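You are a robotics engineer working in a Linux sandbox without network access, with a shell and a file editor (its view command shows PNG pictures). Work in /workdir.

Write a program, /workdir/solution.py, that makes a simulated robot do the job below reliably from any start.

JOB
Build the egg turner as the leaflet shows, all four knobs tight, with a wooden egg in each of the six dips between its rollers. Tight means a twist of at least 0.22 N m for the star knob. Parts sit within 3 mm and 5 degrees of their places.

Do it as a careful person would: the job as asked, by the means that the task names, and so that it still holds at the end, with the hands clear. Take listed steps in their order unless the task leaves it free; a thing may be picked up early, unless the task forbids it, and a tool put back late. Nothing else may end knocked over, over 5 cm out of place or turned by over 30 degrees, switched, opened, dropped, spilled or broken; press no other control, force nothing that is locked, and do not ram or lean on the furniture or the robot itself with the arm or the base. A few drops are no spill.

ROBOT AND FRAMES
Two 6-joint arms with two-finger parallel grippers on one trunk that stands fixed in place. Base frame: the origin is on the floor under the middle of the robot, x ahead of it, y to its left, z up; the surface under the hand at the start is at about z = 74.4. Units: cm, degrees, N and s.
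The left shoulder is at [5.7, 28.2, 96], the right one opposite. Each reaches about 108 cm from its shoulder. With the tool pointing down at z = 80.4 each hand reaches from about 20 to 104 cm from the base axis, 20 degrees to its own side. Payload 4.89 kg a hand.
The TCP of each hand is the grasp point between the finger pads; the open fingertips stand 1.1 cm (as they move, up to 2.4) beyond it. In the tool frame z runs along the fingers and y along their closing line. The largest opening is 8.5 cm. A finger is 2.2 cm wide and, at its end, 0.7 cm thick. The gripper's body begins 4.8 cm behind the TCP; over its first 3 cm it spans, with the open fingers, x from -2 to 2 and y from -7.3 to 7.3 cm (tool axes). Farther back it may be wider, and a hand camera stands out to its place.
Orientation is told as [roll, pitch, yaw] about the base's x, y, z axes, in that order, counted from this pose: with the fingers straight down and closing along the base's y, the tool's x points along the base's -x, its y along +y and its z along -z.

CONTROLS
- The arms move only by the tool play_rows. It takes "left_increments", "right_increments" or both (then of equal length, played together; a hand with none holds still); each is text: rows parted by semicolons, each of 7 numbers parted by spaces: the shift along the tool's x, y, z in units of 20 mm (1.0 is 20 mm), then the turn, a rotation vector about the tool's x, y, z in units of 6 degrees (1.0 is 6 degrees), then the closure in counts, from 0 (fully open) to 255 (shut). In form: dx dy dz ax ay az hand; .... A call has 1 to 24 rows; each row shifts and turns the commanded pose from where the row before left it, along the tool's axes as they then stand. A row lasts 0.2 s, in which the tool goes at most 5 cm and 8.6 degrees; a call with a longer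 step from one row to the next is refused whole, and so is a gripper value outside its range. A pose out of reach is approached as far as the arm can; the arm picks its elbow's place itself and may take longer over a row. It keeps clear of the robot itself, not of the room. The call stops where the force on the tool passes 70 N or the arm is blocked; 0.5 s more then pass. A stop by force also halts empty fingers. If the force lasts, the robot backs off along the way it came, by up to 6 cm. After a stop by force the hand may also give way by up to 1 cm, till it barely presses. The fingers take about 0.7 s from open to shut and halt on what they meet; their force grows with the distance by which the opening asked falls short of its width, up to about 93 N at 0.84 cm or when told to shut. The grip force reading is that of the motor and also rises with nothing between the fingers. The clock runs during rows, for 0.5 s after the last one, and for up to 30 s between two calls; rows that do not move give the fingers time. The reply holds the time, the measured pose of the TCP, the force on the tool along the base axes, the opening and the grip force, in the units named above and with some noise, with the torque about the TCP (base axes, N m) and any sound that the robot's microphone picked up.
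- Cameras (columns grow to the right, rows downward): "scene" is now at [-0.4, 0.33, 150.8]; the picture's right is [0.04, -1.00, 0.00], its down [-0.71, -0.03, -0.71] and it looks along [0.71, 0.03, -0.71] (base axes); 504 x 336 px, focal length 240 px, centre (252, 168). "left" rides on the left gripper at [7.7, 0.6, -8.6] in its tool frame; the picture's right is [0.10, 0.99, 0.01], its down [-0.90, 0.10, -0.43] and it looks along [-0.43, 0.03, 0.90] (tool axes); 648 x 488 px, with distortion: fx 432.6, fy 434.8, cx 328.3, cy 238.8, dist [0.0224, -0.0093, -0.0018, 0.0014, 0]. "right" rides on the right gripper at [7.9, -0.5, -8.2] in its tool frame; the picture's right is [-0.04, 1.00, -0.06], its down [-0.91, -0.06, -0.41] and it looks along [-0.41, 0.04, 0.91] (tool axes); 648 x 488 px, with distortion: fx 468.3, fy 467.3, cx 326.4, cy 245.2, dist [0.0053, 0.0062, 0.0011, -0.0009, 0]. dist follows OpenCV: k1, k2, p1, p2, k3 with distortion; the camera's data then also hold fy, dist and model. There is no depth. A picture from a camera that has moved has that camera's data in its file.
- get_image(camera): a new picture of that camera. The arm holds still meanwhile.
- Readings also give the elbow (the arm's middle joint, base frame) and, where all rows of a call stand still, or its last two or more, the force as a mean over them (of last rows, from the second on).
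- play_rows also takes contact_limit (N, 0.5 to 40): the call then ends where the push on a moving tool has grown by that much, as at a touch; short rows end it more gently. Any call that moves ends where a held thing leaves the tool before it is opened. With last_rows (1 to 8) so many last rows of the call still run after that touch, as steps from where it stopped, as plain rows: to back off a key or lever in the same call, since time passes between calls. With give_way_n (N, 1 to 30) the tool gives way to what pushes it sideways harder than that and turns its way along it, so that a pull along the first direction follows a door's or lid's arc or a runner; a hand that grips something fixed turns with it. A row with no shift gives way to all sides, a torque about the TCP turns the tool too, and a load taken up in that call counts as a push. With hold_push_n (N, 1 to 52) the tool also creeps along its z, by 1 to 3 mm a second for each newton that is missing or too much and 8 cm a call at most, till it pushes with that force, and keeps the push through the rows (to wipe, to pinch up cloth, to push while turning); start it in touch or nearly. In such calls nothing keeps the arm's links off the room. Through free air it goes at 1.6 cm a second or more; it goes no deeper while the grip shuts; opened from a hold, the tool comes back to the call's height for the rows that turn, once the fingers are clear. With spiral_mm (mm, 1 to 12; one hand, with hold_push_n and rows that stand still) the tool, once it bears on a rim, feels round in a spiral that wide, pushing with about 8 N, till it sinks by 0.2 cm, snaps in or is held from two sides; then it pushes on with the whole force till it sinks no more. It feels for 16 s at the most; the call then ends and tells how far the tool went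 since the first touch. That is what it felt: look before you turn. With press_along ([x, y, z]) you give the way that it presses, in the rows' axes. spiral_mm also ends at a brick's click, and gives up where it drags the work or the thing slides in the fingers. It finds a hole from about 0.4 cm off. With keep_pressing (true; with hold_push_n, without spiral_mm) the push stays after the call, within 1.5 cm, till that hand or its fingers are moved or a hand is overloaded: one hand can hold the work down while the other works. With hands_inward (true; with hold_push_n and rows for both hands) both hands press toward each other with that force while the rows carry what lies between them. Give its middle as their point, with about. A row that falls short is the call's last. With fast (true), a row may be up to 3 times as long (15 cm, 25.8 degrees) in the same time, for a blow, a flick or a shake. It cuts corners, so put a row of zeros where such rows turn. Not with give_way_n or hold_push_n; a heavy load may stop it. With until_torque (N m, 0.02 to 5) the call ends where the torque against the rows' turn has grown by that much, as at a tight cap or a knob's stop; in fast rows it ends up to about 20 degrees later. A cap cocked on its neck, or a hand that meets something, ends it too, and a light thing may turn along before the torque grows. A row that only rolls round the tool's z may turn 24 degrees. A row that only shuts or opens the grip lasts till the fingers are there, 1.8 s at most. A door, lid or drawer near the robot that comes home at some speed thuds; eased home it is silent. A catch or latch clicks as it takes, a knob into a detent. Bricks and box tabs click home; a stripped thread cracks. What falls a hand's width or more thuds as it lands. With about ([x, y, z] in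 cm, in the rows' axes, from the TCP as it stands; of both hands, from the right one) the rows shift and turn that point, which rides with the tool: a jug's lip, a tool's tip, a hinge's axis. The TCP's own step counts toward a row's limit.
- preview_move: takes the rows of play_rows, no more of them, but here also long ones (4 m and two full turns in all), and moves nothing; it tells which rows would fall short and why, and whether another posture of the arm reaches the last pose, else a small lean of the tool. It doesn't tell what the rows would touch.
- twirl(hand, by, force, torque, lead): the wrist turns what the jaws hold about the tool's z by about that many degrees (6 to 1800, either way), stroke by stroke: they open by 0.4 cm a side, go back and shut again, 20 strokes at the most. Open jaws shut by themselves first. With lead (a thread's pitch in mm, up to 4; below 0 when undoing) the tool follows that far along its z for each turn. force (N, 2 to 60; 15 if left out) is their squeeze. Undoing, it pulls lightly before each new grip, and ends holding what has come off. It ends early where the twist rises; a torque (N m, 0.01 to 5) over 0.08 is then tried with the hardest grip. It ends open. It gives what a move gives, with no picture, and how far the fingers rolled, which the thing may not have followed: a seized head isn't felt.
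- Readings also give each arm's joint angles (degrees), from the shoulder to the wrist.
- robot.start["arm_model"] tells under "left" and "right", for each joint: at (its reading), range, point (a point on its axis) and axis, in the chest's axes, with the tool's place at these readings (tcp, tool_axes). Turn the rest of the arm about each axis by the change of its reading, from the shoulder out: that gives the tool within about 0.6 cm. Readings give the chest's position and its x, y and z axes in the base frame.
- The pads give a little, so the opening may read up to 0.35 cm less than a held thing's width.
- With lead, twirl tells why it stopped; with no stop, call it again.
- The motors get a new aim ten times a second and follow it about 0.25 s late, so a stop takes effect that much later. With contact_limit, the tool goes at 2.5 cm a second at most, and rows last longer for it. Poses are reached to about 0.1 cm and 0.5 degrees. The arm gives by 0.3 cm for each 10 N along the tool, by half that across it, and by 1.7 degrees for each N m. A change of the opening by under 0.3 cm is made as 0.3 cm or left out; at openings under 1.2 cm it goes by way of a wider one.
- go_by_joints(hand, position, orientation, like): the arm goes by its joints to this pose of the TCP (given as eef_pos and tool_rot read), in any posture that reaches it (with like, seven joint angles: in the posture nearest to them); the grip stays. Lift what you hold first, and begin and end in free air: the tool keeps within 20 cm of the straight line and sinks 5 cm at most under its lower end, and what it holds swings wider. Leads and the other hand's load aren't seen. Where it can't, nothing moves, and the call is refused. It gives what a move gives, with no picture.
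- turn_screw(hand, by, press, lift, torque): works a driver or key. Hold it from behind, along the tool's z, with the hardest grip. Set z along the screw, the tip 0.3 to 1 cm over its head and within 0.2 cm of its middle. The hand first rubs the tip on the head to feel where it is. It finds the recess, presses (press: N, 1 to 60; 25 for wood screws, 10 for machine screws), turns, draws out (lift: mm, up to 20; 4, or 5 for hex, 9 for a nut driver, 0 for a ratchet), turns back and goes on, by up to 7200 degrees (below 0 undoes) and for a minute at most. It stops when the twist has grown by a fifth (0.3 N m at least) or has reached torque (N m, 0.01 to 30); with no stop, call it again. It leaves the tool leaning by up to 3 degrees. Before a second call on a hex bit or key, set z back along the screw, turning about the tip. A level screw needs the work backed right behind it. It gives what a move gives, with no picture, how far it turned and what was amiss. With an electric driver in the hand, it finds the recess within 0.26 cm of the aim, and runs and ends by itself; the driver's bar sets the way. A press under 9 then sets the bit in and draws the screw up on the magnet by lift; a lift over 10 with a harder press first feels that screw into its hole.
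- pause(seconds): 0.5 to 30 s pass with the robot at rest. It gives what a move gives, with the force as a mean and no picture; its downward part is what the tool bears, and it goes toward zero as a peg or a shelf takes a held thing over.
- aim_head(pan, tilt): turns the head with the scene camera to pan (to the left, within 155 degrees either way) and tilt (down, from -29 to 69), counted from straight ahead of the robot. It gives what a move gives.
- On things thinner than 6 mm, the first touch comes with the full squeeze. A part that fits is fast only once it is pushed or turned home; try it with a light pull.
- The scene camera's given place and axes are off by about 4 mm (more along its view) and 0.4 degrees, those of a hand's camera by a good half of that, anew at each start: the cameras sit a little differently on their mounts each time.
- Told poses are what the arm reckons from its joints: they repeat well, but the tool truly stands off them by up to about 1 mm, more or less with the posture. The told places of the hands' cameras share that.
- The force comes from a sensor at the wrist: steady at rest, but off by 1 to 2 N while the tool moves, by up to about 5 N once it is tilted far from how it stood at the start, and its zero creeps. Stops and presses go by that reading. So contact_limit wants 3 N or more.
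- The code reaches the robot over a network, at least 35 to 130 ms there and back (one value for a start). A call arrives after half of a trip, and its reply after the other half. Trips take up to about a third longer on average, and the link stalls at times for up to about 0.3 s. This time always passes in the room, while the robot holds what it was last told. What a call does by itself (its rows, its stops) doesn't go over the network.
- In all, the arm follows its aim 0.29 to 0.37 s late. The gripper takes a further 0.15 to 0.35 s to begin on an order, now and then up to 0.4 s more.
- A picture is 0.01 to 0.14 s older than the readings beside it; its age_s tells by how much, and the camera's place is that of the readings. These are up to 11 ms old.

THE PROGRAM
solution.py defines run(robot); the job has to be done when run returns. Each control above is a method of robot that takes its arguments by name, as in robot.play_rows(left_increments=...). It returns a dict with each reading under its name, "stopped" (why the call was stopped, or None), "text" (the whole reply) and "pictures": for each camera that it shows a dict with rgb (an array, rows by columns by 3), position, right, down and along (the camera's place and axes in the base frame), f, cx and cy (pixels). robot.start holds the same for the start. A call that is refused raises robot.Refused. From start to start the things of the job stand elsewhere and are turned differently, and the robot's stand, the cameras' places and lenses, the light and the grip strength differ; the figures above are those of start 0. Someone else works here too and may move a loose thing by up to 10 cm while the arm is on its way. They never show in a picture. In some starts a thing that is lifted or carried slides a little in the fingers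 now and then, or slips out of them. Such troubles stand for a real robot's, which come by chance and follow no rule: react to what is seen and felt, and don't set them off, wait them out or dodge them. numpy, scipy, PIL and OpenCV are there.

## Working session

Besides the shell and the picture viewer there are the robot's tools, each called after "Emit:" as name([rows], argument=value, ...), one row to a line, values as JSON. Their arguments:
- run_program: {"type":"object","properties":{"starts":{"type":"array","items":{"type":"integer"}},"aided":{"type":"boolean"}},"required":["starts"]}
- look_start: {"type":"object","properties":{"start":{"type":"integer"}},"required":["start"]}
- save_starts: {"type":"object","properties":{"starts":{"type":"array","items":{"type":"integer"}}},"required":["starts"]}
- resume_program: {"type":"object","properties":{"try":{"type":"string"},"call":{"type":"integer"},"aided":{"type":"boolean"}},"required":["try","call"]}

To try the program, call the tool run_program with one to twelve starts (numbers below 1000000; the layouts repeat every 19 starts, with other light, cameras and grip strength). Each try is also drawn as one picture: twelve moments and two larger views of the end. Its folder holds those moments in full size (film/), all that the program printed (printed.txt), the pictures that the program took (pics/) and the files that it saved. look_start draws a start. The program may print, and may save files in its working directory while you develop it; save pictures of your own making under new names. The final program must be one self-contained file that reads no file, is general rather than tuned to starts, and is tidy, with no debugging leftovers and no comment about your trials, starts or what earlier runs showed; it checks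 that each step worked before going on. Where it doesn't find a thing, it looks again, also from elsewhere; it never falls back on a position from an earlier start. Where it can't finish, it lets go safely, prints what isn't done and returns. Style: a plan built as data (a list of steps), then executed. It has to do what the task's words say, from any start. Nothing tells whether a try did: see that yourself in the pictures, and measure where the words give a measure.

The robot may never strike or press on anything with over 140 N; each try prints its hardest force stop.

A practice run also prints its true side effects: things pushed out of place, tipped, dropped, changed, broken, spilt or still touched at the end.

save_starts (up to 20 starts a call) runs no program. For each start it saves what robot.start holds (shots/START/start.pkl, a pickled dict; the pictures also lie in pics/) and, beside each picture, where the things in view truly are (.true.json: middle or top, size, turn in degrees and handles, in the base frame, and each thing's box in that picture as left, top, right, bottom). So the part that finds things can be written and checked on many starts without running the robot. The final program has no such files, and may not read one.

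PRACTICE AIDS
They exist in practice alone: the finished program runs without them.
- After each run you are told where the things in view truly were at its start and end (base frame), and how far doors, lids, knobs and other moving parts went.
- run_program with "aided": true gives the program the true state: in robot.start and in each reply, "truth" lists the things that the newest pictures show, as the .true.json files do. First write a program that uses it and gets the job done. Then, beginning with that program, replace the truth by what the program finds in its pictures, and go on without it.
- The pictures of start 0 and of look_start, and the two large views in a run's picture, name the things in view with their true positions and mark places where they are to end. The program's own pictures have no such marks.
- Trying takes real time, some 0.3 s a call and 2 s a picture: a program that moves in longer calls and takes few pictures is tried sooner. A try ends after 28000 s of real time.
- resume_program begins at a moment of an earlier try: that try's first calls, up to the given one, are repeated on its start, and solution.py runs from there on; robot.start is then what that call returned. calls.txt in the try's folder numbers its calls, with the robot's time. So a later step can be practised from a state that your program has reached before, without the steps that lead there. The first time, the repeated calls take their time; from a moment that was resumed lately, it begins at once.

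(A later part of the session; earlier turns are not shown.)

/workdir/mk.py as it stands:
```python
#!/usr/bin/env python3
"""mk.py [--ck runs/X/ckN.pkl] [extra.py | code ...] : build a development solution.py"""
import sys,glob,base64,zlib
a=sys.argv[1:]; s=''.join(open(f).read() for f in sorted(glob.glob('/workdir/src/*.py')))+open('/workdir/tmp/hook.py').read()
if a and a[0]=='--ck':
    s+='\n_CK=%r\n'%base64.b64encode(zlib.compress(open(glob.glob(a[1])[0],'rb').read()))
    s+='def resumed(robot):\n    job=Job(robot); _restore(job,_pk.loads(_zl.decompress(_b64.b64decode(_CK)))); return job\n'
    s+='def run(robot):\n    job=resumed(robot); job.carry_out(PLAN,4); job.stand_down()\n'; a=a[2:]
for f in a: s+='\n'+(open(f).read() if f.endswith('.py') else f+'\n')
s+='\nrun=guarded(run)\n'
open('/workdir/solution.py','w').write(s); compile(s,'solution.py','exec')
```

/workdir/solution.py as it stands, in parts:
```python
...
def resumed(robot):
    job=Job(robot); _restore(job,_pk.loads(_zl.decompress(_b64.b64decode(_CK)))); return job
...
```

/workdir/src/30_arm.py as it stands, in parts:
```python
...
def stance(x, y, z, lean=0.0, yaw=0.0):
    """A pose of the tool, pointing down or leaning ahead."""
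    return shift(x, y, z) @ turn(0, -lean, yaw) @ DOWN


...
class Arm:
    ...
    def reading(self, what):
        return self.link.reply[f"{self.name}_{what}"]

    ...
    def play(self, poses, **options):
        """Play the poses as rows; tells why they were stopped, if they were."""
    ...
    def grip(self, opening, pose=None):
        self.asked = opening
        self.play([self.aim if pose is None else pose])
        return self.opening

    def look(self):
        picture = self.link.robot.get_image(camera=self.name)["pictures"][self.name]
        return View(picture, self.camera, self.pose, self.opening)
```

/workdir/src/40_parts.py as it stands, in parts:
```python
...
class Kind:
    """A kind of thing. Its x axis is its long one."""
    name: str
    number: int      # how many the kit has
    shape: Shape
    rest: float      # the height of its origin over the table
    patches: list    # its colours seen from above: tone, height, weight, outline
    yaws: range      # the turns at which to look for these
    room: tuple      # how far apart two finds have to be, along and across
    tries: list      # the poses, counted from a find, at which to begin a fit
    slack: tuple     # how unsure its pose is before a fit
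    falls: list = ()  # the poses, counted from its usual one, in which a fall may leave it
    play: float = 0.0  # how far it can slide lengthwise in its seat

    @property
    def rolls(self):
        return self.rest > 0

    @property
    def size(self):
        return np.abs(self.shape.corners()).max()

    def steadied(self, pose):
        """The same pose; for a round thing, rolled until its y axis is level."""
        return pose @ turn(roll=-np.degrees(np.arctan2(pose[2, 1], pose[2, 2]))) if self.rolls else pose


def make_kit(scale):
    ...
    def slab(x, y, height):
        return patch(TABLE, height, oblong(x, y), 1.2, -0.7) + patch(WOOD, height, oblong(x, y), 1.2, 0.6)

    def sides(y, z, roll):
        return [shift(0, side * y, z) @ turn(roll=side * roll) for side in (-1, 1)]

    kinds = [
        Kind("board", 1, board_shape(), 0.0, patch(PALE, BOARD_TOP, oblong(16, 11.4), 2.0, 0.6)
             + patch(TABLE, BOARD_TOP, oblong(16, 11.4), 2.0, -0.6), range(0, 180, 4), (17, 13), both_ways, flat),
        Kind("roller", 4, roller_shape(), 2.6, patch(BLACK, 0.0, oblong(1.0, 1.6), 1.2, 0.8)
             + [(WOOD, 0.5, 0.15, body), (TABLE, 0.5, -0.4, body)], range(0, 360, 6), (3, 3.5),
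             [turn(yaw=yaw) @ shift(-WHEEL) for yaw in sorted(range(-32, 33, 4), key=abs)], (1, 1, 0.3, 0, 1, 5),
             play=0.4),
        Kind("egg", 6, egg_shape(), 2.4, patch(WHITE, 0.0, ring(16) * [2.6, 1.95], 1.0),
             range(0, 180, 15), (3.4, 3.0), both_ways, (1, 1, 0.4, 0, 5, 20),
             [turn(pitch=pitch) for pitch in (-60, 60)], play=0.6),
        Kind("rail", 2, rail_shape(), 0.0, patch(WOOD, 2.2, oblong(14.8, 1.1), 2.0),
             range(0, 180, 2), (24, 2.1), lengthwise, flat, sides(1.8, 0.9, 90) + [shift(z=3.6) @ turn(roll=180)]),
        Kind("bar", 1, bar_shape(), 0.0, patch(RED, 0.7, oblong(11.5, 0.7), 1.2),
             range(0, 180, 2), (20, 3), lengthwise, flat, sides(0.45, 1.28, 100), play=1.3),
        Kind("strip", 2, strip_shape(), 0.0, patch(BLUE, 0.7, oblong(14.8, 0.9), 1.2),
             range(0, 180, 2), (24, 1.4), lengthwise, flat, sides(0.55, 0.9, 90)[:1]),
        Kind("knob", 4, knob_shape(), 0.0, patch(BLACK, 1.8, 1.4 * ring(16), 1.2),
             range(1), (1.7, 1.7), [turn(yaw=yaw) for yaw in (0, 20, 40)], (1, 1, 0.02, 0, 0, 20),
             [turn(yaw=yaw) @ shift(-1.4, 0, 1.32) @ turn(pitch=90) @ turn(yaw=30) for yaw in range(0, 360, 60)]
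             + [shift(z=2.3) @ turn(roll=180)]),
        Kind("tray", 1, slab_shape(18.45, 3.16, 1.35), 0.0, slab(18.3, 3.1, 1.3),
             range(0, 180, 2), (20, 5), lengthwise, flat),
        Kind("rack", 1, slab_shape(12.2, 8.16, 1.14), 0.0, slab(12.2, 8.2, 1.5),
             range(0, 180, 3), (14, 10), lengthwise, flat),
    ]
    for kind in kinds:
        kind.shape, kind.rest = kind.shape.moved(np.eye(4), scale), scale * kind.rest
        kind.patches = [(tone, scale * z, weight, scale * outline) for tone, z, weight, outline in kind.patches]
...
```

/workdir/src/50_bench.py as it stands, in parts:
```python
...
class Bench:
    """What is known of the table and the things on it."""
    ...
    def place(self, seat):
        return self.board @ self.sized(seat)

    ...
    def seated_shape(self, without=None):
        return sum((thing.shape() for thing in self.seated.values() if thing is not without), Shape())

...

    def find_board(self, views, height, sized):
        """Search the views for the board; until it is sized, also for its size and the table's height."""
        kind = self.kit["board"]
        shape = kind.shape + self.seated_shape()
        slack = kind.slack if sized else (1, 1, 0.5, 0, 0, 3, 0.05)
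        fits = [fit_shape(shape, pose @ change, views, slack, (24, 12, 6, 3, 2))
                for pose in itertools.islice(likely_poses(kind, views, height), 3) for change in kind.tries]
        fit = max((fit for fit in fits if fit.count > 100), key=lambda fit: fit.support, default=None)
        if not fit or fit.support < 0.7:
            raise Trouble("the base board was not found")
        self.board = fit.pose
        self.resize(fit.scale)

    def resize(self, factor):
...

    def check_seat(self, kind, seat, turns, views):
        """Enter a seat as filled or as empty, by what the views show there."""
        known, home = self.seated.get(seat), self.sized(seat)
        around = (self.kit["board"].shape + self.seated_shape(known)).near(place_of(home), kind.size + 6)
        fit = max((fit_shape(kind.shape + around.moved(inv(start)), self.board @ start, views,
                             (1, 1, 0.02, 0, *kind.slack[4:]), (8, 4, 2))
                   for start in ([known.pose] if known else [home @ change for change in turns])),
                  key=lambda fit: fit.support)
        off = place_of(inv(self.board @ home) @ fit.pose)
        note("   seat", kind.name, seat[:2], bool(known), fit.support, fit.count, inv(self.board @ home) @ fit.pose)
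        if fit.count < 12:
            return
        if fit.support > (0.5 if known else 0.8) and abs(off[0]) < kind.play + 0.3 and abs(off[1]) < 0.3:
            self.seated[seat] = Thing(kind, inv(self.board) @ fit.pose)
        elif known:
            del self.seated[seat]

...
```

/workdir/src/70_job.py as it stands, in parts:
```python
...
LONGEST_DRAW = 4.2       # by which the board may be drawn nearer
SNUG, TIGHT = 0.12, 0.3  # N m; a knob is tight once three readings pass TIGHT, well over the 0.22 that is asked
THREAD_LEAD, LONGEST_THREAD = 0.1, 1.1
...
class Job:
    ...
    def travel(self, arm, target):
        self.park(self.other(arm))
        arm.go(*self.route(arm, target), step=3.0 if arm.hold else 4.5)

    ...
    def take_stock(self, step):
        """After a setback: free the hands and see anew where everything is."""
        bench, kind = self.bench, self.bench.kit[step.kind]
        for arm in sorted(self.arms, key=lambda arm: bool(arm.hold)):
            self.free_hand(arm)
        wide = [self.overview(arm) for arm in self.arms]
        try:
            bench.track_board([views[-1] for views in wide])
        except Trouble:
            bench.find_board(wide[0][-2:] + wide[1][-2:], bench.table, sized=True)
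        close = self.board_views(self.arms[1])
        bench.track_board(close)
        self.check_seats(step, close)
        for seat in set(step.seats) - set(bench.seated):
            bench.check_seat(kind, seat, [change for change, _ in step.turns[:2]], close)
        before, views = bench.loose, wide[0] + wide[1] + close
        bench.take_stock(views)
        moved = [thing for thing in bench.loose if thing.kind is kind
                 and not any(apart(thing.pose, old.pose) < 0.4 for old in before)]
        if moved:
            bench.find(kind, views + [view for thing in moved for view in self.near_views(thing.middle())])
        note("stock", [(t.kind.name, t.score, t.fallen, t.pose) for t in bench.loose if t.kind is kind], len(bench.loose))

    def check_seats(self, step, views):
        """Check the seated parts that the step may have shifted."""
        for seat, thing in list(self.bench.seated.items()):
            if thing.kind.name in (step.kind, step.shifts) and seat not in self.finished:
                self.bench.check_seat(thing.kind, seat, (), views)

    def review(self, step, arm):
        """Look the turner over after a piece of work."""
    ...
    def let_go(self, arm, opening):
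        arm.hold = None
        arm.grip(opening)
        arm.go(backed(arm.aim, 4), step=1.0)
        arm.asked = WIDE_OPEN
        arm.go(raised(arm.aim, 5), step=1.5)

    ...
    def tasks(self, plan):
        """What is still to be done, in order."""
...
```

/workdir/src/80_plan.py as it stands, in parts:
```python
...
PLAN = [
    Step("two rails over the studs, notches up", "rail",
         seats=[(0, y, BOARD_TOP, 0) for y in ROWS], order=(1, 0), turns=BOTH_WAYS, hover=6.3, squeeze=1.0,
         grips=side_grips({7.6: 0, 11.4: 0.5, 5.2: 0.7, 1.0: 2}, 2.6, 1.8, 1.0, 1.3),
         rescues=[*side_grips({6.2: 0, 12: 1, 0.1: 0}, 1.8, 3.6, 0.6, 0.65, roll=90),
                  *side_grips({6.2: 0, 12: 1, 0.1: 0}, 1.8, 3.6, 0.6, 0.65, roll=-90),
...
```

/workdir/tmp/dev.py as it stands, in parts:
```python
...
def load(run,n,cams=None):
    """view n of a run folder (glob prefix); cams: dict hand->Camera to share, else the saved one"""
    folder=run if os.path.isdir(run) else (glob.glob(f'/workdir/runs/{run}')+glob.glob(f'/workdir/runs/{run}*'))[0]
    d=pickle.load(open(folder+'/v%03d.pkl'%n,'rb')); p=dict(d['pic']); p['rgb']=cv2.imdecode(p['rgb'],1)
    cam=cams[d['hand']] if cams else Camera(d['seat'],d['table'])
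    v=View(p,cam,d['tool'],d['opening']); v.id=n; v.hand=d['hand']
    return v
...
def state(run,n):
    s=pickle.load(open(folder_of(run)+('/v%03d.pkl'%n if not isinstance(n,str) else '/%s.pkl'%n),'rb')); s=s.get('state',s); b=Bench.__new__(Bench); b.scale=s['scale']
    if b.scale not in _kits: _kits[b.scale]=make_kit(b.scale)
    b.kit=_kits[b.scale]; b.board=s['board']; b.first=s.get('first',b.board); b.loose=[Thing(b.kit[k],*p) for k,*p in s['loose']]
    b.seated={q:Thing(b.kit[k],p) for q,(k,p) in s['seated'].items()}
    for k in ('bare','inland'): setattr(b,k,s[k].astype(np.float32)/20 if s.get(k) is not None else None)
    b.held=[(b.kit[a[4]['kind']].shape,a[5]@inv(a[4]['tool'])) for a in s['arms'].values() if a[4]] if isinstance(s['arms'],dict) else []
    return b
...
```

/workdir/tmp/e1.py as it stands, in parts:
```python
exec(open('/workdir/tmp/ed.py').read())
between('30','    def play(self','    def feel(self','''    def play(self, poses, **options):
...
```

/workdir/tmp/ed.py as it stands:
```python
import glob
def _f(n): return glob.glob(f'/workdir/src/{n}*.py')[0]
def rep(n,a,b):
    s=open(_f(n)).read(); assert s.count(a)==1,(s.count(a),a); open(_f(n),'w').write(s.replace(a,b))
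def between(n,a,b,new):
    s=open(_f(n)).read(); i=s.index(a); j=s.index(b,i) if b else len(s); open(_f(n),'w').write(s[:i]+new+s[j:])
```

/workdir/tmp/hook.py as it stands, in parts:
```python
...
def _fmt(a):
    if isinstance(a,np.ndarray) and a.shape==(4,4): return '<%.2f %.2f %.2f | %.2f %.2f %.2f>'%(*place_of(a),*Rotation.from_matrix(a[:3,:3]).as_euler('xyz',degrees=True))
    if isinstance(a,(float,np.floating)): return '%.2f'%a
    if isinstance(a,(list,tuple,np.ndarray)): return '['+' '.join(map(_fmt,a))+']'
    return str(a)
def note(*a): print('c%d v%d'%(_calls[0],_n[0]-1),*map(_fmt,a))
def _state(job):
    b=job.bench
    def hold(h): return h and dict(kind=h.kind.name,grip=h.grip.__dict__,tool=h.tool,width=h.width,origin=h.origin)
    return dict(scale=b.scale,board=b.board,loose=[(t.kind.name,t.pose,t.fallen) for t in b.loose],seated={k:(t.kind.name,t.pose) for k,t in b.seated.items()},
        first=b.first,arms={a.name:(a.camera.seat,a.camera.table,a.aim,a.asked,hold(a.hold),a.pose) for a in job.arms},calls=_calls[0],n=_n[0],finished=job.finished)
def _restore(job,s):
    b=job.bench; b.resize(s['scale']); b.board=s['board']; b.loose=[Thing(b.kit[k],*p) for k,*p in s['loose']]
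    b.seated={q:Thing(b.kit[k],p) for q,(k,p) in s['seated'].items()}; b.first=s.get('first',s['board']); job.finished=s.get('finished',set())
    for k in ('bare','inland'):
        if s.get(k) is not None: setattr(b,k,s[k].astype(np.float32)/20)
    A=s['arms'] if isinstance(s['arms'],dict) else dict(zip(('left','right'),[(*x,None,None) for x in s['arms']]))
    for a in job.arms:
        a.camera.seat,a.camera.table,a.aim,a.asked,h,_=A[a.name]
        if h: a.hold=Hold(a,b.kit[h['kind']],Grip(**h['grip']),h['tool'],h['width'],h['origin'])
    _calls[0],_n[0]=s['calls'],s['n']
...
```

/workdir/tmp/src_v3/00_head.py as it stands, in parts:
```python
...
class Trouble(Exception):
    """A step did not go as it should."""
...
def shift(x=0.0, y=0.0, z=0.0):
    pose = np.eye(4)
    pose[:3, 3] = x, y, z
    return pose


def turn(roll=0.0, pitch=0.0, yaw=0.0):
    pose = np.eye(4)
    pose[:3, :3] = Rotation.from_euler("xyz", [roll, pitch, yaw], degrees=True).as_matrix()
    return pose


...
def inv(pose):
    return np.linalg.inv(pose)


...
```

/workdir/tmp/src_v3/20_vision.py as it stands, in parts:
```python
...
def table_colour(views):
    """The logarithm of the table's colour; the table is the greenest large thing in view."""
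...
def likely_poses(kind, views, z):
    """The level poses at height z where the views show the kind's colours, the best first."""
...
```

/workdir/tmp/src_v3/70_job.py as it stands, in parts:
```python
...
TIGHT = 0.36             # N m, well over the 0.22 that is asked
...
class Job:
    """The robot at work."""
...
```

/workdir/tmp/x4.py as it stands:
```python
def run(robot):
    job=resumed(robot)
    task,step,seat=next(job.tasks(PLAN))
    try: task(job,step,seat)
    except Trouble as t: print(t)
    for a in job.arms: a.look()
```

```bash
cd /workdir && cat > tmp/e2.py <<'E'
exec(open('/workdir/tmp/ed.py').read())
between('50','    def find_board','        fit = max((fit for fit in fits','''    def find_board(self, views, height, sized):
        """Search the views for the board; until it is sized, also for its size and the table's height.

        The last two views, which it is fitted to, have to be from one camera.
        """
        kind = self.kit["board"]
        parts = [(tone, round(z + thing.pose[2, 3]), weight / 2, outline @ thing.pose[:2, :2].T + thing.pose[:2, 3])
                 for thing in self.seated.values() for tone, z, weight, outline in thing.kind.patches]
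        places = likely_poses(replace(kind, patches=kind.patches + parts), views, height)
        slack = kind.slack if sized else (1, 1, 0.5, 0, 0, 3, 0.05)
        fits = [fit_shape(kind.shape + self.seated_shape(), pose @ change, views[-2:], slack, (24, 12, 6, 3, 2))
                for pose in itertools.islice(places, 3) for change in kind.tries]
''')
rep('40','-0.6), range(0, 180, 4)','-0.6), range(0, 360, 4)')
E
python3 tmp/e2.py && cat > tmp/t15.py <<'E'
exec(open('/workdir/tmp/dev.py').read())
import time
for run,ns,ck in [('026_start59',(12,13,14,15,19,20,21,22),None),('026_start60',(0,1,2,3,19,20,21,22),None),*[('026_start%d'%s,(0,1,2,3,7,8,9,10),None) for s in (58,62,63,70,71,72)],
   ('026_start63',range(154,162),'ck1238'),('026_start70',range(78,86),'ck529'),('026_start59',range(42,50),'ck152'),('026_start60',range(127,135),137)]:
    views=[load(run,n) for n in ns]
    for h in (views[:4],views[4:]):
        t=table_colour(h)
        for v in h: v.camera.table=t
    views=views[2:4]+views[6:]
    b=state(run,ck) if ck else Bench(); t0=time.time(); sup=[]
    f0=fit_shape
    def fit_shape(*a,**k):
        f=f0(*a,**k); sup.append(round(float(f.support),2)); return f
    try: b.find_board(views,b.table if ck else 74.4,bool(ck))
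    except Trouble as t: print(t)
    fit_shape=f0
    print(run,ck,'true',_fmt(state(run,ck or 14 if ns[4]==7 or ck else 27).board),_fmt(b.board),sup,round(time.time()-t0))
E
python3 tmp/t15.py; nproc
```

```text
026_start59 None true <86.20 7.84 74.01 | 0.00 0.00 97.04> <86.39 7.70 73.46 | 0.00 0.00 96.95> [0.97, 0.52, 0.41, 0.46, 0.26, 0.14] 3
026_start60 None true <85.30 6.84 73.61 | 0.00 0.00 96.64> <85.16 6.80 73.23 | 0.00 0.00 96.45> [0.96, 0.52, 0.43, 0.45, 0.31, 0.3] 3
026_start58 None true <87.68 2.95 74.01 | 0.00 0.00 -97.09> <87.38 2.61 73.50 | 0.00 0.00 -97.48> [0.5, 0.93, 0.46, 0.5, 0.36, 0.41] 3
026_start62 None true <88.19 1.47 74.94 | 0.00 0.00 -86.59> <87.78 1.58 74.64 | 0.00 0.00 -86.66> [0.52, 0.97, 0.43, 0.41, 0.58, 0.19] 3
026_start63 None true <86.12 2.70 73.89 | 0.00 0.00 -93.23> <85.88 2.70 74.08 | 0.00 0.00 -93.22> [0.5, 0.95, 0.67, 0.43, 0.45, 0.35] 3
026_start70 None true <89.31 5.19 73.85 | 0.00 0.00 -92.98> <89.61 5.48 73.52 | 0.00 0.00 -92.81> [0.54, 0.97, 0.35, 0.36, 0.19, 0.34] 3
026_start71 None true <81.16 3.57 73.21 | 0.00 0.00 97.99> <81.19 3.56 72.90 | 0.00 0.00 97.97> [0.98, 0.53, 0.41, 0.42, 0.35, 0.35] 3
026_start72 None true <94.15 5.14 73.83 | 0.00 0.00 -85.08> <94.39 4.94 73.50 | 0.00 0.00 -85.34> [0.56, 0.98, 0.36, 0.46, 0.38, 0.46] 3
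026_start63 ck1238 true <84.54 2.60 73.89 | 0.00 0.00 -92.94> <84.57 2.62 73.80 | 0.00 0.00 -92.96> [0.89, 0.23, 0.32, 0.29, 0.13, 0.1] 24
026_start70 ck529 true <85.21 5.72 73.85 | 0.00 0.00 -92.02> <85.21 5.70 73.88 | 0.00 0.00 -92.03> [0.9, 0.24, 0.31, 0.25, 0.14, 0.18] 24
026_start59 ck152 true <85.33 7.95 74.01 | 0.00 0.00 97.84> <85.34 7.95 74.03 | 0.00 0.00 97.85> [0.9, 0.28, 0.3, 0.27, 0.26, 0.12] 6
the base board was not found
026_start60 137 true <81.85 4.80 73.61 | 0.00 0.00 94.18> <81.85 4.80 73.61 | 0.00 0.00 94.18> [0.16, 0.16, 0.56, 0.69, 0.0, 0.0] 21
2
```

```bash
cd /workdir && python3 - <<'E'
exec(open('/workdir/tmp/ed.py').read())
rep('50','fit.support < 0.7:\n            raise Trouble("the base','fit.support < (0.65 if self.seated else 0.8):\n            raise Trouble("the base')
E
./mk.py --ck runs/026_start62/ck251.pkl tmp/x4.py
```

```text
(no output)
```

Emit:
resume_program(try="026_start62", call=251)

```text
start 62: the program ran to its end; ended at 769 s after 208 calls; force stops 0; side effects: none; picture: runs/028_start62/film.png
truly, at the start (base frame, cm): turner base board middle [88.2, 1.5, 78.6], turned -87.0 degrees; notched rail middle [86.0, 55.9, 76.7], turned -30.0 degrees; blue keeper strip middle [80.6, 34.5, 75.5], turned 8.0 degrees; notched rail middle [86.7, 40.4, 76.7], turned 5.0 degrees; blue keeper strip middle [75.6, 28.9, 75.5], turned 3.0 degrees; red push bar middle [88.0, 25.1, 76.5], turned -160.0 degrees; beech roller middle [93.1, -23.1, 77.7], turned -88.0 degrees; beech roller middle [93.3, -29.6, 77.7], turned -88.0 degrees; beech roller middle [93.5, -36.0, 77.7], turned -88.0 degrees; beech roller middle [93.7, -42.4, 77.7], turned -88.0 degrees; white wooden egg middle [68.5, 23.8,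 76.9], turned -75.0 degrees; white wooden egg middle [68.9, 12.0, 77.5], turned 71.0 degrees; white wooden egg middle [69.0, 5.7, 77.5], turned 72.0 degrees; white wooden egg middle [69.2, -0.5, 77.5], turned 79.0 degrees; white wooden egg middle [69.2, -6.8, 77.5], turned 121.0 degrees; white wooden egg middle [69.4, -12.9, 77.5], turned 91.0 degrees
truly, at the end (base frame, cm): turner base board middle [87.5, -0.2, 78.6], turned -89.0 degrees; notched rail middle [94.4, 0.0, 78.5], turned -88.0 degrees; blue keeper strip middle [77.7, -0.3, 80.9], turned -89.0 degrees; notched rail middle [77.7, -0.4, 78.5], turned -89.0 degrees; blue keeper strip middle [94.4, 0.1, 80.9], turned -89.0 degrees; red push bar middle [94.7, 23.5, 76.5], turned -160.0 degrees; beech roller middle [87.4, -9.5, 79.6], turned -88.0 degrees; beech roller middle [87.3, 2.9, 79.6], turned -89.0 degrees; beech roller middle [87.3, -3.3, 79.6], turned -89.0 degrees; beech roller middle [87.1, 9.2, 79.6], turned -89.0 degrees; white wooden egg middle [68.5, 23.8, 76.9], turned -75.0 degrees; white wooden egg middle [68.9, 12.0, 77.5], turned 71.0 degrees; white wooden egg middle [69.0, 5.7, 77.5], turned 72.0 degrees; white wooden egg middle [69.2, -0.5, 77.5], turned 79.0 degrees; white wooden egg middle [69.2, -6.8, 77.5], turned 121.0 degrees; white wooden egg middle [69.4, -12.9, 77.5], turned 91.0 degrees
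```

```bash
cd /workdir && grep -v '^ *$' runs/028_start62/printed.txt | awk '/torque/{printf "%s ", $4; t=1; next} {if(t) print ""; t=0; print}' | cut -c1-200; grep -E "^c(26[0-9]|33[2-9]|42[0-7]) " runs/028_start62/log.txt | cut -c1-170; grep until runs/028_start62/log.txt | awk 'NR%4==0' | cut -c1-150
```

```text
c251 v72 == CHECKPOINT tighten knob clock 437.80 16:32
c251 v72 stroke left 9 <-0.18 0.00 3.50 | 0.00 -6.00 0.00> -0.18 0.65
c254 v74 board 0.91 0.81 85 <0.00 0.00 0.00 | 0.00 0.00 -0.01>
c260 v74 width 2.60 2.66
stop 0.06 0.09 0.17 0.17 0.23 0.26 0.25 0.31 0.35 0.34 
c452 v74 tight 0.01 2.64 0.01
c457 v75 board 0.96 0.92 177 <0.01 -0.01 0.00 | 0.00 0.00 -0.05>
c457 v75    seat roller [-9.30 -1.40] True 0.98 117 <0.03 0.08 0.00 | 0.00 0.18 0.13>
c457 v75    seat roller [-3.10 -1.40] True 0.95 117 <0.06 0.00 0.00 | 0.00 0.34 -0.03>
c457 v75    seat roller [3.10 -1.40] True 0.95 110 <-0.02 0.00 -0.00 | -0.00 0.16 -0.26>
c457 v75    seat roller [9.30 -1.40] True 0.98 110 <-0.03 -0.00 -0.00 | 0.00 0.42 0.13>
c260 452.3 play_ l 1 [93.85 13.52 85.65] [0.20 -5.80 1.20] F [0.46 -0.54 -0.34] T [-0.07 -0.03 0.00] w 2.6 27.8 
c261 454.6 play_ l 8 until=0.12 [93.95 13.70 85.63] [0.20 -5.90 -58.70] F [0.70 0.00 -0.50] T [0.00 -0.01 0.04] w 2.6 27.4 
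c262 456.0 play_ l 1 [93.95 13.70 85.63] [0.20 -5.90 -58.70] F [0.04 -0.09 -0.49] T [0.01 -0.01 0.01] w 3.8 0.0 
c263 457.7 play_ l 5 fast=True [93.90 13.56 85.59] [0.00 -5.70 1.10] F [0.20 0.10 -0.60] T [-0.02 -0.01 0.01] w 3.8 0.0 
c264 459.1 play_ l 1 [93.90 13.55 85.59] [0.00 -5.70 1.10] F [0.30 -0.10 -1.00] T [-0.07 0.01 -0.01] w 2.6 28.5 
c265 461.8 play_ l 8 until=0.12 [93.97 13.67 85.61] [0.00 -5.80 -58.90] F [0.10 0.20 -0.40] T [-0.07 -0.07 0.04] w 2.6 28.7 
c266 463.2 play_ l 1 [93.97 13.67 85.61] [0.00 -5.70 -58.90] F [-0.02 -0.25 -0.25] T [0.02 -0.09 0.02] w 3.8 0.0 
c267 464.9 play_ l 5 fast=True [93.81 13.44 85.58] [0.10 -6.00 1.30] F [0.20 -0.10 -0.20] T [0.00 0.01 0.02] w 3.8 0.1 
c268 466.2 play_ l 1 [93.81 13.48 85.61] [0.10 -6.00 1.30] F [0.00 0.00 -0.10] T [-0.04 -0.05 0.01] w 2.6 28.6 
c269 468.6 play_ l 8 until=0.12 [93.91 13.71 85.56] [0.10 -6.00 -58.70] F [0.30 -0.20 -0.30] T [0.06 -0.08 0.05] w 2.6 28.6 
c332 579.0 play_ l 1 [93.77 13.45 85.36] [0.20 -6.20 1.10] F [0.50 -1.00 -0.50] T [-0.06 0.01 0.01] w 2.6 28.6 
c333 581.5 play_ l 8 until=0.12 [93.90 13.70 85.37] [0.30 -5.90 -58.90] F [-0.80 2.20 -0.20] T [0.02 -0.01 0.04] w 2.6 28.2 
c334 582.9 play_ l 1 [93.91 13.61 85.33] [0.30 -5.90 -58.90] F [-0.71 0.67 -0.38] T [0.05 -0.04 0.02] w 3.8 0.1 
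c335 584.7 play_ l 5 fast=True [93.79 13.47 85.33] [0.30 -6.20 1.20] F [0.50 0.70 -0.20] T [-0.10 0.06 0.00] w 3.8 0.0 
c336 586.1 play_ l 1 [93.79 13.46 85.36] [0.30 -6.20 1.30] F [0.40 0.40 -0.50] T [-0.10 0.02 0.01] w 2.6 28.9 
c337 588.4 play_ l 8 until=0.12 [93.91 13.68 85.35] [0.30 -6.00 -58.50] F [0.00 0.70 -0.20] T [-0.23 -0.04 0.04] w 2.6 28.3 
c338 589.8 play_ l 1 [93.91 13.68 85.35] [0.30 -6.00 -58.50] F [-0.22 -0.21 -0.43] T [0.07 -0.11 0.02] w 3.8 0.0 
c339 591.5 play_ l 5 fast=True [93.82 13.47 85.33] [0.20 -6.20 1.30] F [-0.50 -0.40 -0.60] T [0.05 -0.09 0.01] w 3.8 0.1 
c420 728.7 play_ l 1 [93.85 13.49 85.00] [-0.30 -5.90 1.70] F [0.20 -1.90 -0.30] T [-0.04 -0.21 -0.04] w 2.6 28.9 
c421 729.7 play_ l 1 [93.85 13.50 85.00] [-0.10 -5.80 -1.60] F [-0.80 -0.20 0.70] T [-0.36 0.17 0.23] w 2.6 28.7 
c422 730.7 pause l 1 [93.86 13.49 85.00] [0.00 -5.80 -1.70] F [-0.07 0.00 0.01] T [-0.29 0.12 0.18] w 2.6 28.4 
c423 731.8 pause l 1 [93.85 13.49 85.00] [0.10 -5.80 -1.80] F [0.47 0.00 0.05] T [0.05 0.13 0.21] w 2.6 28.6 
c424 732.8 pause l 1 [93.85 13.49 85.00] [0.20 -5.80 -1.80] F [0.53 -0.20 0.12] T [-0.29 0.22 0.13] w 2.6 28.7 
c425 733.8 play_ l 1 [93.85 13.50 84.99] [0.20 -5.80 -5.40] F [-0.10 0.10 -0.80] T [-0.18 -0.06 0.30] w 2.6 29.2 
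c426 734.8 pause l 1 [93.85 13.50 84.99] [0.20 -5.80 -5.70] F [-0.20 0.64 -0.21] T [0.19 -0.11 0.18] w 2.6 28.7 
c427 735.9 pause l 1 [93.86 13.50 84.99] [0.20 -5.80 -5.70] F [0.01 0.61 -0.07] T [-0.08 0.15 0.24] w 2.6 27.9 
c273 475.8 play_ l 8 until=0.12 [93.93 13.73 85.61] [-0.10 -5.90 -58.80] F [-0.90 3.10 -0.50] T [-0.05 -0.06 0.04] w 2.6 28.9 
c289 503.9 play_ l 8 until=0.12 [93.91 13.70 85.48] [0.30 -5.90 -59.00] F [-1.70 2.70 -1.00] T [-0.06 -0.06 0.04] w 2.6 28.8 
c305 532.0 play_ l 8 until=0.12 [93.90 13.73 85.42] [0.10 -5.90 -59.00] F [0.40 0.20 -0.30] T [0.02 -0.07 0.04] w 2.6 28.3 
c321 560.4 play_ l 8 until=0.12 [93.95 13.68 85.41] [0.10 -6.10 -58.70] F [0.70 -0.20 2.50] T [0.03 -0.08 0.04] w 2.6 29.1 
c337 588.4 play_ l 8 until=0.12 [93.91 13.68 85.35] [0.30 -6.00 -58.50] F [0.00 0.70 -0.20] T [-0.23 -0.04 0.04] w 2.6 28.3 
c353 616.8 play_ l 8 until=0.12 [93.90 13.69 85.27] [0.30 -5.90 -58.60] F [-0.30 0.80 -0.40] T [-0.22 -0.09 0.05] w 2.6 29.2 
c369 644.5 play_ l 8 until=0.12 [93.88 13.71 85.16] [0.30 -5.80 -58.70] F [0.20 0.90 -0.20] T [-0.20 -0.04 0.05] w 2.6 28.6 
c385 672.6 play_ l 8 until=0.12 [93.87 13.70 85.11] [0.40 -6.00 -58.60] F [0.10 0.60 -0.10] T [-0.17 -0.04 0.06] w 2.6 28.5 
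c401 701.2 play_ l 8 until=0.12 [93.91 13.66 85.07] [0.30 -6.20 -58.80] F [-0.60 0.80 2.60] T [-0.31 -0.10 0.05] w 2.6 28.3 
```

```bash
cd /workdir && cat > tmp/x5.py <<'E'
def run(robot):
    job=resumed(robot); arm=job.arms[1]; arm.aim=arm.pose; arm.asked=1.66
    knob=job.bench.place((-13.5,6.9,6.5,0)); tool=inv(knob)@arm.aim; a=0
    for asked in (1.66,1.2,0.6,0):
        arm.grip(asked); note('asked',asked,arm.opening,arm.reading('grasp_force'),arm.load())
    for k in range(7):
        a+=3.75; arm.play([knob@turn(yaw=-a)@tool]); note(a,arm.load(),arm.load(),arm.opening,arm.reading('grasp_force'))
    print(arm.link.reply['text'])
    job.let_go(arm,3.9); job.review(PLAN[3],arm)
    arm.play([shift(4*k)@arm.aim for k in range(1,9)]); print(arm.link.reply['text'][:400]); note(arm.pose)
    arm.play([shift(-4*k)@arm.aim for k in range(1,3)]); note(arm.pose)
E
./mk.py --ck runs/026_start62/ck251.pkl tmp/x5.py
```

```text
(no output)
```

Emit:
resume_program(try="028_start62", call=452)

```text
start 62: the program ran to its end; ended at 836 s after 70 calls; force stops 0; side effects: none; picture: runs/029_start62/film.png
truly, at the start (base frame, cm): turner base board middle [88.2, 1.5, 78.6], turned -87.0 degrees; notched rail middle [86.0, 55.9, 76.7], turned -30.0 degrees; blue keeper strip middle [80.6, 34.5, 75.5], turned 8.0 degrees; notched rail middle [86.7, 40.4, 76.7], turned 5.0 degrees; blue keeper strip middle [75.6, 28.9, 75.5], turned 3.0 degrees; red push bar middle [88.0, 25.1, 76.5], turned -160.0 degrees; beech roller middle [93.1, -23.1, 77.7], turned -88.0 degrees; beech roller middle [93.3, -29.6, 77.7], turned -88.0 degrees; beech roller middle [93.5, -36.0, 77.7], turned -88.0 degrees; beech roller middle [93.7, -42.4, 77.7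], turned -88.0 degrees; white wooden egg middle [68.5, 23.8, 76.9], turned -75.0 degrees; white wooden egg middle [68.9, 12.0, 77.5], turned 71.0 degrees; white wooden egg middle [69.0, 5.7, 77.5], turned 72.0 degrees; white wooden egg middle [69.2, -0.5, 77.5], turned 79.0 degrees; white wooden egg middle [69.2, -6.8, 77.5], turned 121.0 degrees; white wooden egg middle [69.4, -12.9, 77.5], turned 91.0 degrees
truly, at the end (base frame, cm): turner base board middle [87.5, -0.2, 78.6], turned -89.0 degrees; notched rail middle [94.4, 0.0, 78.5], turned -89.0 degrees; blue keeper strip middle [77.7, -0.3, 80.9], turned -89.0 degrees; notched rail middle [77.7, -0.4, 78.5], turned -89.0 degrees; blue keeper strip middle [94.4, 0.1, 80.9], turned -89.0 degrees; red push bar middle [94.7, 23.5, 76.5], turned -160.0 degrees; beech roller middle [87.4, -9.5, 79.6], turned -88.0 degrees; beech roller middle [87.2, 2.9, 79.6], turned -89.0 degrees; beech roller middle [87.3, -3.3, 79.6], turned -89.0 degrees; beech roller middle [87.1, 9.2, 79.6], turned -89.0 degrees; white wooden egg middle [68.5, 23.8, 76.9], turned -75.0 degrees; white wooden egg middle [68.9, 12.0, 77.5], turned 71.0 degrees; white wooden egg middle [69.0, 5.7, 77.5], turned 72.0 degrees; white wooden egg middle [69.2, -0.5, 77.5], turned 79.0 degrees; white wooden egg middle [69.2, -6.8, 77.5], turned 121.0 degrees; white wooden egg middle [69.4, -12.9, 77.5], turned 91.0 degrees
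```

```bash
cd /workdir && grep -v '^ *$' runs/029_start62/printed.txt | grep -v seat | cut -c1-330
```

```text
c255 v72 asked 1.66 2.64 29.10 [0.36 0.27]
c259 v72 asked 1.20 2.64 28.80 [0.31 0.20]
c263 v72 asked 0.60 2.64 28.60 [0.29 0.22]
c267 v72 asked 0 2.64 29.30 [0.29 0.20]
c274 v72 3.75 [0.35 0.47] [0.41 0.25] 2.64 29.30
c281 v72 7.50 [0.00 0.43] [0.06 0.29] 2.64 29.40
c288 v72 11.25 [0.11 0.53] [0.04 0.32] 2.64 29.70
c295 v72 15.00 [-0.02 0.52] [-0.08 0.38] 2.72 31.60
c302 v72 18.75 [-0.10 0.39] [-0.10 0.30] 2.80 31.40
c309 v72 22.50 [0.17 0.40] [0.23 0.28] 2.84 31.50
c316 v72 26.25 [0.33 0.42] [0.32 0.28] 2.88 31.40
clock: 829.1
left_eef_pos: [93.97, 13.63, 84.99]
left_tool_rot: [-0.2, -6.0, -54.0]
left_ft_force: [0.4, -0.2, -0.1]
left_mean force: [-0.86, -0.42, 0.35]
left_ft_torque: [-0.11, -0.22, 0.27]
left_grip_width: 2.88
left_grasp_force: 31.4
left_joint angles: [8.4, 71.5, 0.0, 20.2, 95.8, 85.5, -45.5]
left_elbow: [45.8, 35.4, 109.49]
right_eef_pos: [49.0, -40.88, 104.04]
right_tool_rot: [0.1, -45.9, 45.8]
right_ft_force: [1.0, 0.2, -1.7]
right_mean force: [1.0, 0.06, -1.66]
right_ft_torque: [0.09, -0.05, 0.07]
right_grip_width: 8.52
right_grasp_force: 0.0
right_joint angles: [-44.2, -22.7, 0.0, 134.1, 111.1, 44.1, -90.2]
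right_elbow: [-5.29, -30.09, 135.21]
chest position: [0.01, 0.01, 95.99]
chest axes: [[1.0, 0.0, 0.0], [0.0, 1.0, 0.0], [0.0, 0.0, 1.0]]
head pan, tilt: [5.2, 43.7]
c321 v73 board 0.93 0.90 182 <-0.02 -0.03 0.00 | 0.00 0.00 -0.14>
CRASH Traceback (most recent call last):
  File "solution.py", line 1878, in run
    try: f(robot)
         ~^^^^^^^
  File "solution.py", line 1898, in run
    job.let_go(arm,3.9); job.review(PLAN[3],arm)
                         ~~~~~~~~~~^^^^^^^^^^^^^
  File "solution.py", line 1391, in review
```

```bash
cd /workdir && cat > tmp/e3.py <<'E'
exec(open('/workdir/tmp/ed.py').read())
rep('70','SNUG, TIGHT = 0.12, 0.3 ','SNUG, TIGHT = 0.12, 0.28')
rep('50','def check_seat(self, kind, seat, turns, views):','def check_seat(self, kind, seat, views):')
rep('50','for start in ([known.pose] if known else [home @ change for change in turns])),','for start in ((known.pose if known else home) @ turn(yaw=yaw) for yaw in kind.ways)),')
rep('40','''    play: float = 0.0  # how far it can slide lengthwise in its seat
''','''    play: float = 0.0  # how far it can slide lengthwise in its seat
    ways: tuple = (0,)  # the turns at which to look for it in its seat
''')
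rep('40','play=0.6),','play=0.6, ways=(0, 180)),')
rep('40','+ [shift(z=2.3) @ turn(roll=180)]),','+ [shift(z=2.3) @ turn(roll=180)], ways=(0, 20, 40)),')
rep('70','bench.check_seat(kind, seat, [change for change, _ in step.turns[:2]], close)','bench.check_seat(kind, seat, close)')
rep('70','self.bench.check_seat(thing.kind, seat, (), views)','self.bench.check_seat(thing.kind, seat, views)')
E
python3 tmp/e3.py; cat > tmp/x5.py <<'E'
def run(robot):
    job=resumed(robot); job.drawn=True
    task,step,seat=next(job.tasks(PLAN))
    g=Job.grasp
    def grasp(self,hold,*a): g(self,hold,*a); hold.arm.look()
    Job.grasp=grasp
    try: task(job,step,seat)
    except Trouble as t: print(t)
    arm=job.arms[0]; job.travel(arm,stance(92,-30,105))
    for poses in (lambda:[shift(4*k)@arm.aim for k in range(1,7)],lambda:[shift(-2*k)@arm.aim for k in range(1,3)]):
        arm.play(poses()); print(arm.link.reply['text'][:300]); note(arm.pose,arm.link.reply['stopped'])
E
./mk.py --ck runs/026_start58/ck189.pkl tmp/x5.py; sed -i "s/finished=job.finished)/finished=job.finished,drawn=job.drawn)/; s/job.finished=s.get('finished',set())/job.finished=s.get('finished',set()); job.drawn=s.get('drawn',bool(s['seated']))/" tmp/hook.py
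```

```text
(no output)
```

Emit:
resume_program(try="026_start58", call=189)

```text
start 58: the program ran to its end; ended at 439 s after 37 calls; force stops 0; side effects: none; picture: runs/030_start58/film.png
truly, at the start (base frame, cm): turner base board middle [87.7, 3.0, 77.5], turned -97.0 degrees; notched rail middle [85.4, 61.1, 75.7], turned 9.0 degrees; blue keeper strip middle [88.9, 38.1, 74.5], turned -17.0 degrees; notched rail middle [80.5, 51.0, 75.7], turned 20.0 degrees; blue keeper strip middle [85.4, 32.0, 74.5], turned -21.0 degrees; red push bar middle [82.1, 25.6, 75.5], turned -16.0 degrees; beech roller middle [85.5, -18.2, 76.6], turned -96.0 degrees; beech roller middle [84.9, -24.2, 76.6], turned -96.0 degrees; beech roller middle [84.2, -30.2, 76.6], turned -96.0 degrees; beech roller middle [83.6, -36.2, 76.6], turned -96.0 degrees; white wooden egg middle [67.6, 21.5, 76.4], turned 87.0 degrees; white wooden egg middle [67.2, 15.7, 76.4], turned 63.0 degrees; white wooden egg middle [66.9, 9.8, 76.4], turned 87.0 degrees; white wooden egg middle [66.6, 3.9, 76.4], turned -93.0 degrees; white wooden egg middle [66.2, -1.9, 76.4], turned 67.0 degrees; white wooden egg middle [65.9, -7.8, 76.4], turned -70.0 degrees
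truly, at the end (base frame, cm): turner base board middle [87.7, 2.9, 77.5], turned -97.0 degrees; notched rail middle [94.2, 2.1, 77.4], turned -97.0 degrees; blue keeper strip middle [78.6, 4.1, 79.6], turned -97.0 degrees; notched rail middle [78.6, 4.1, 77.4], turned -97.0 degrees; blue keeper strip middle [94.2, 2.2, 79.6], turned -97.0 degrees; red push bar middle [82.1, 25.6, 75.5], turned -16.0 degrees; beech roller middle [86.4, -5.8, 78.4], turned -97.0 degrees; beech roller middle [87.1, 0.1, 78.4], turned -97.0 degrees; beech roller middle [87.9, 5.9, 78.4], turned -97.0 degrees; beech roller middle [88.5, 11.7, 78.4], turned -97.0 degrees; white wooden egg middle [67.6, 21.5, 76.4], turned 87.0 degrees; white wooden egg middle [67.2, 15.7, 76.4], turned 63.0 degrees; white wooden egg middle [66.9, 9.8, 76.4], turned 87.0 degrees; white wooden egg middle [66.6, 3.9, 76.4], turned -93.0 degrees; white wooden egg middle [66.2, -1.9, 76.4], turned 67.0 degrees; white wooden egg middle [65.9, -7.8, 76.4], turned -70.0 degrees
```

```bash
cd /workdir && grep -v '^ *$' runs/030_start58/printed.txt | grep -v -E "seat roller|^left_|^right_" | cut -c1-330
```

```text
c189 v55 == CHECKPOINT mount strip clock 372.10 17:00
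c189 v55 hold strip [0 6.90 5.40 0] right <-12.78 0.00 2.76 | 0.00 -12.00 0.00> 6.88 <71.97 3.22 107.24 | 0.00 0.00 90.00>
c191 v56 follow strip 0.99 148 <-0.04 0.03 0.00 | 0.00 0.00 -0.00>
c193 v57 follow strip 0.95 160 <-0.04 -0.02 0.00 | 0.00 0.00 -0.07>
c196 v57 width 1.73 1.70
c200 v59 in hand 1.00 83 <-0.05 0.02 -0.08 | -0.00 1.87 0.00>
c201 v60 in hand 0.81 75 <-0.06 -0.04 -0.00 | -0.00 0.00 -0.00>
c203 v61 in hand 0.90 127 <-0.00 0.01 -0.00 | -0.00 -0.20 -0.00>
c206 v61 width 1.73 1.70
c213 v63 in hand 1.00 130 <0.02 0.03 0.13 | 0.00 0.12 -0.00>
c214 v64 in hand 0.97 23 <-0.01 0.01 -0.00 | 0.00 0.00 -0.00>
c214 v64 board 0.86 0.75 117 <-0.01 0.01 0.00 | 0.00 0.00 -0.04>
c216 v65 in hand 0.99 22 <0.01 -0.00 0.00 | 0.00 0.00 -0.00>
c218 v65 lowered True 0.24
c223 v66 board 0.96 0.94 273 <-0.01 -0.05 0.00 | 0.00 0.00 -0.01>
c223 v66    seat strip [0 -9.70] True 0.93 195 <-0.09 0.05 -0.02 | 0.00 0.00 179.97>
c223 v66    seat strip [0 6.90] True 0.96 146 <-0.10 -0.03 -0.00 | 0.00 0.00 179.86>
clock: 437.5
ri
c225 v66 <91.04 -30.24 104.81 | 179.80 0.20 179.90> None
clock: 438.7
rig
c226 v66 <87.01 -30.33 104.76 | 179.80 0.00 179.90> None
```

```bash
cd /workdir && ./mk.py
```

```text
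(no output)
```

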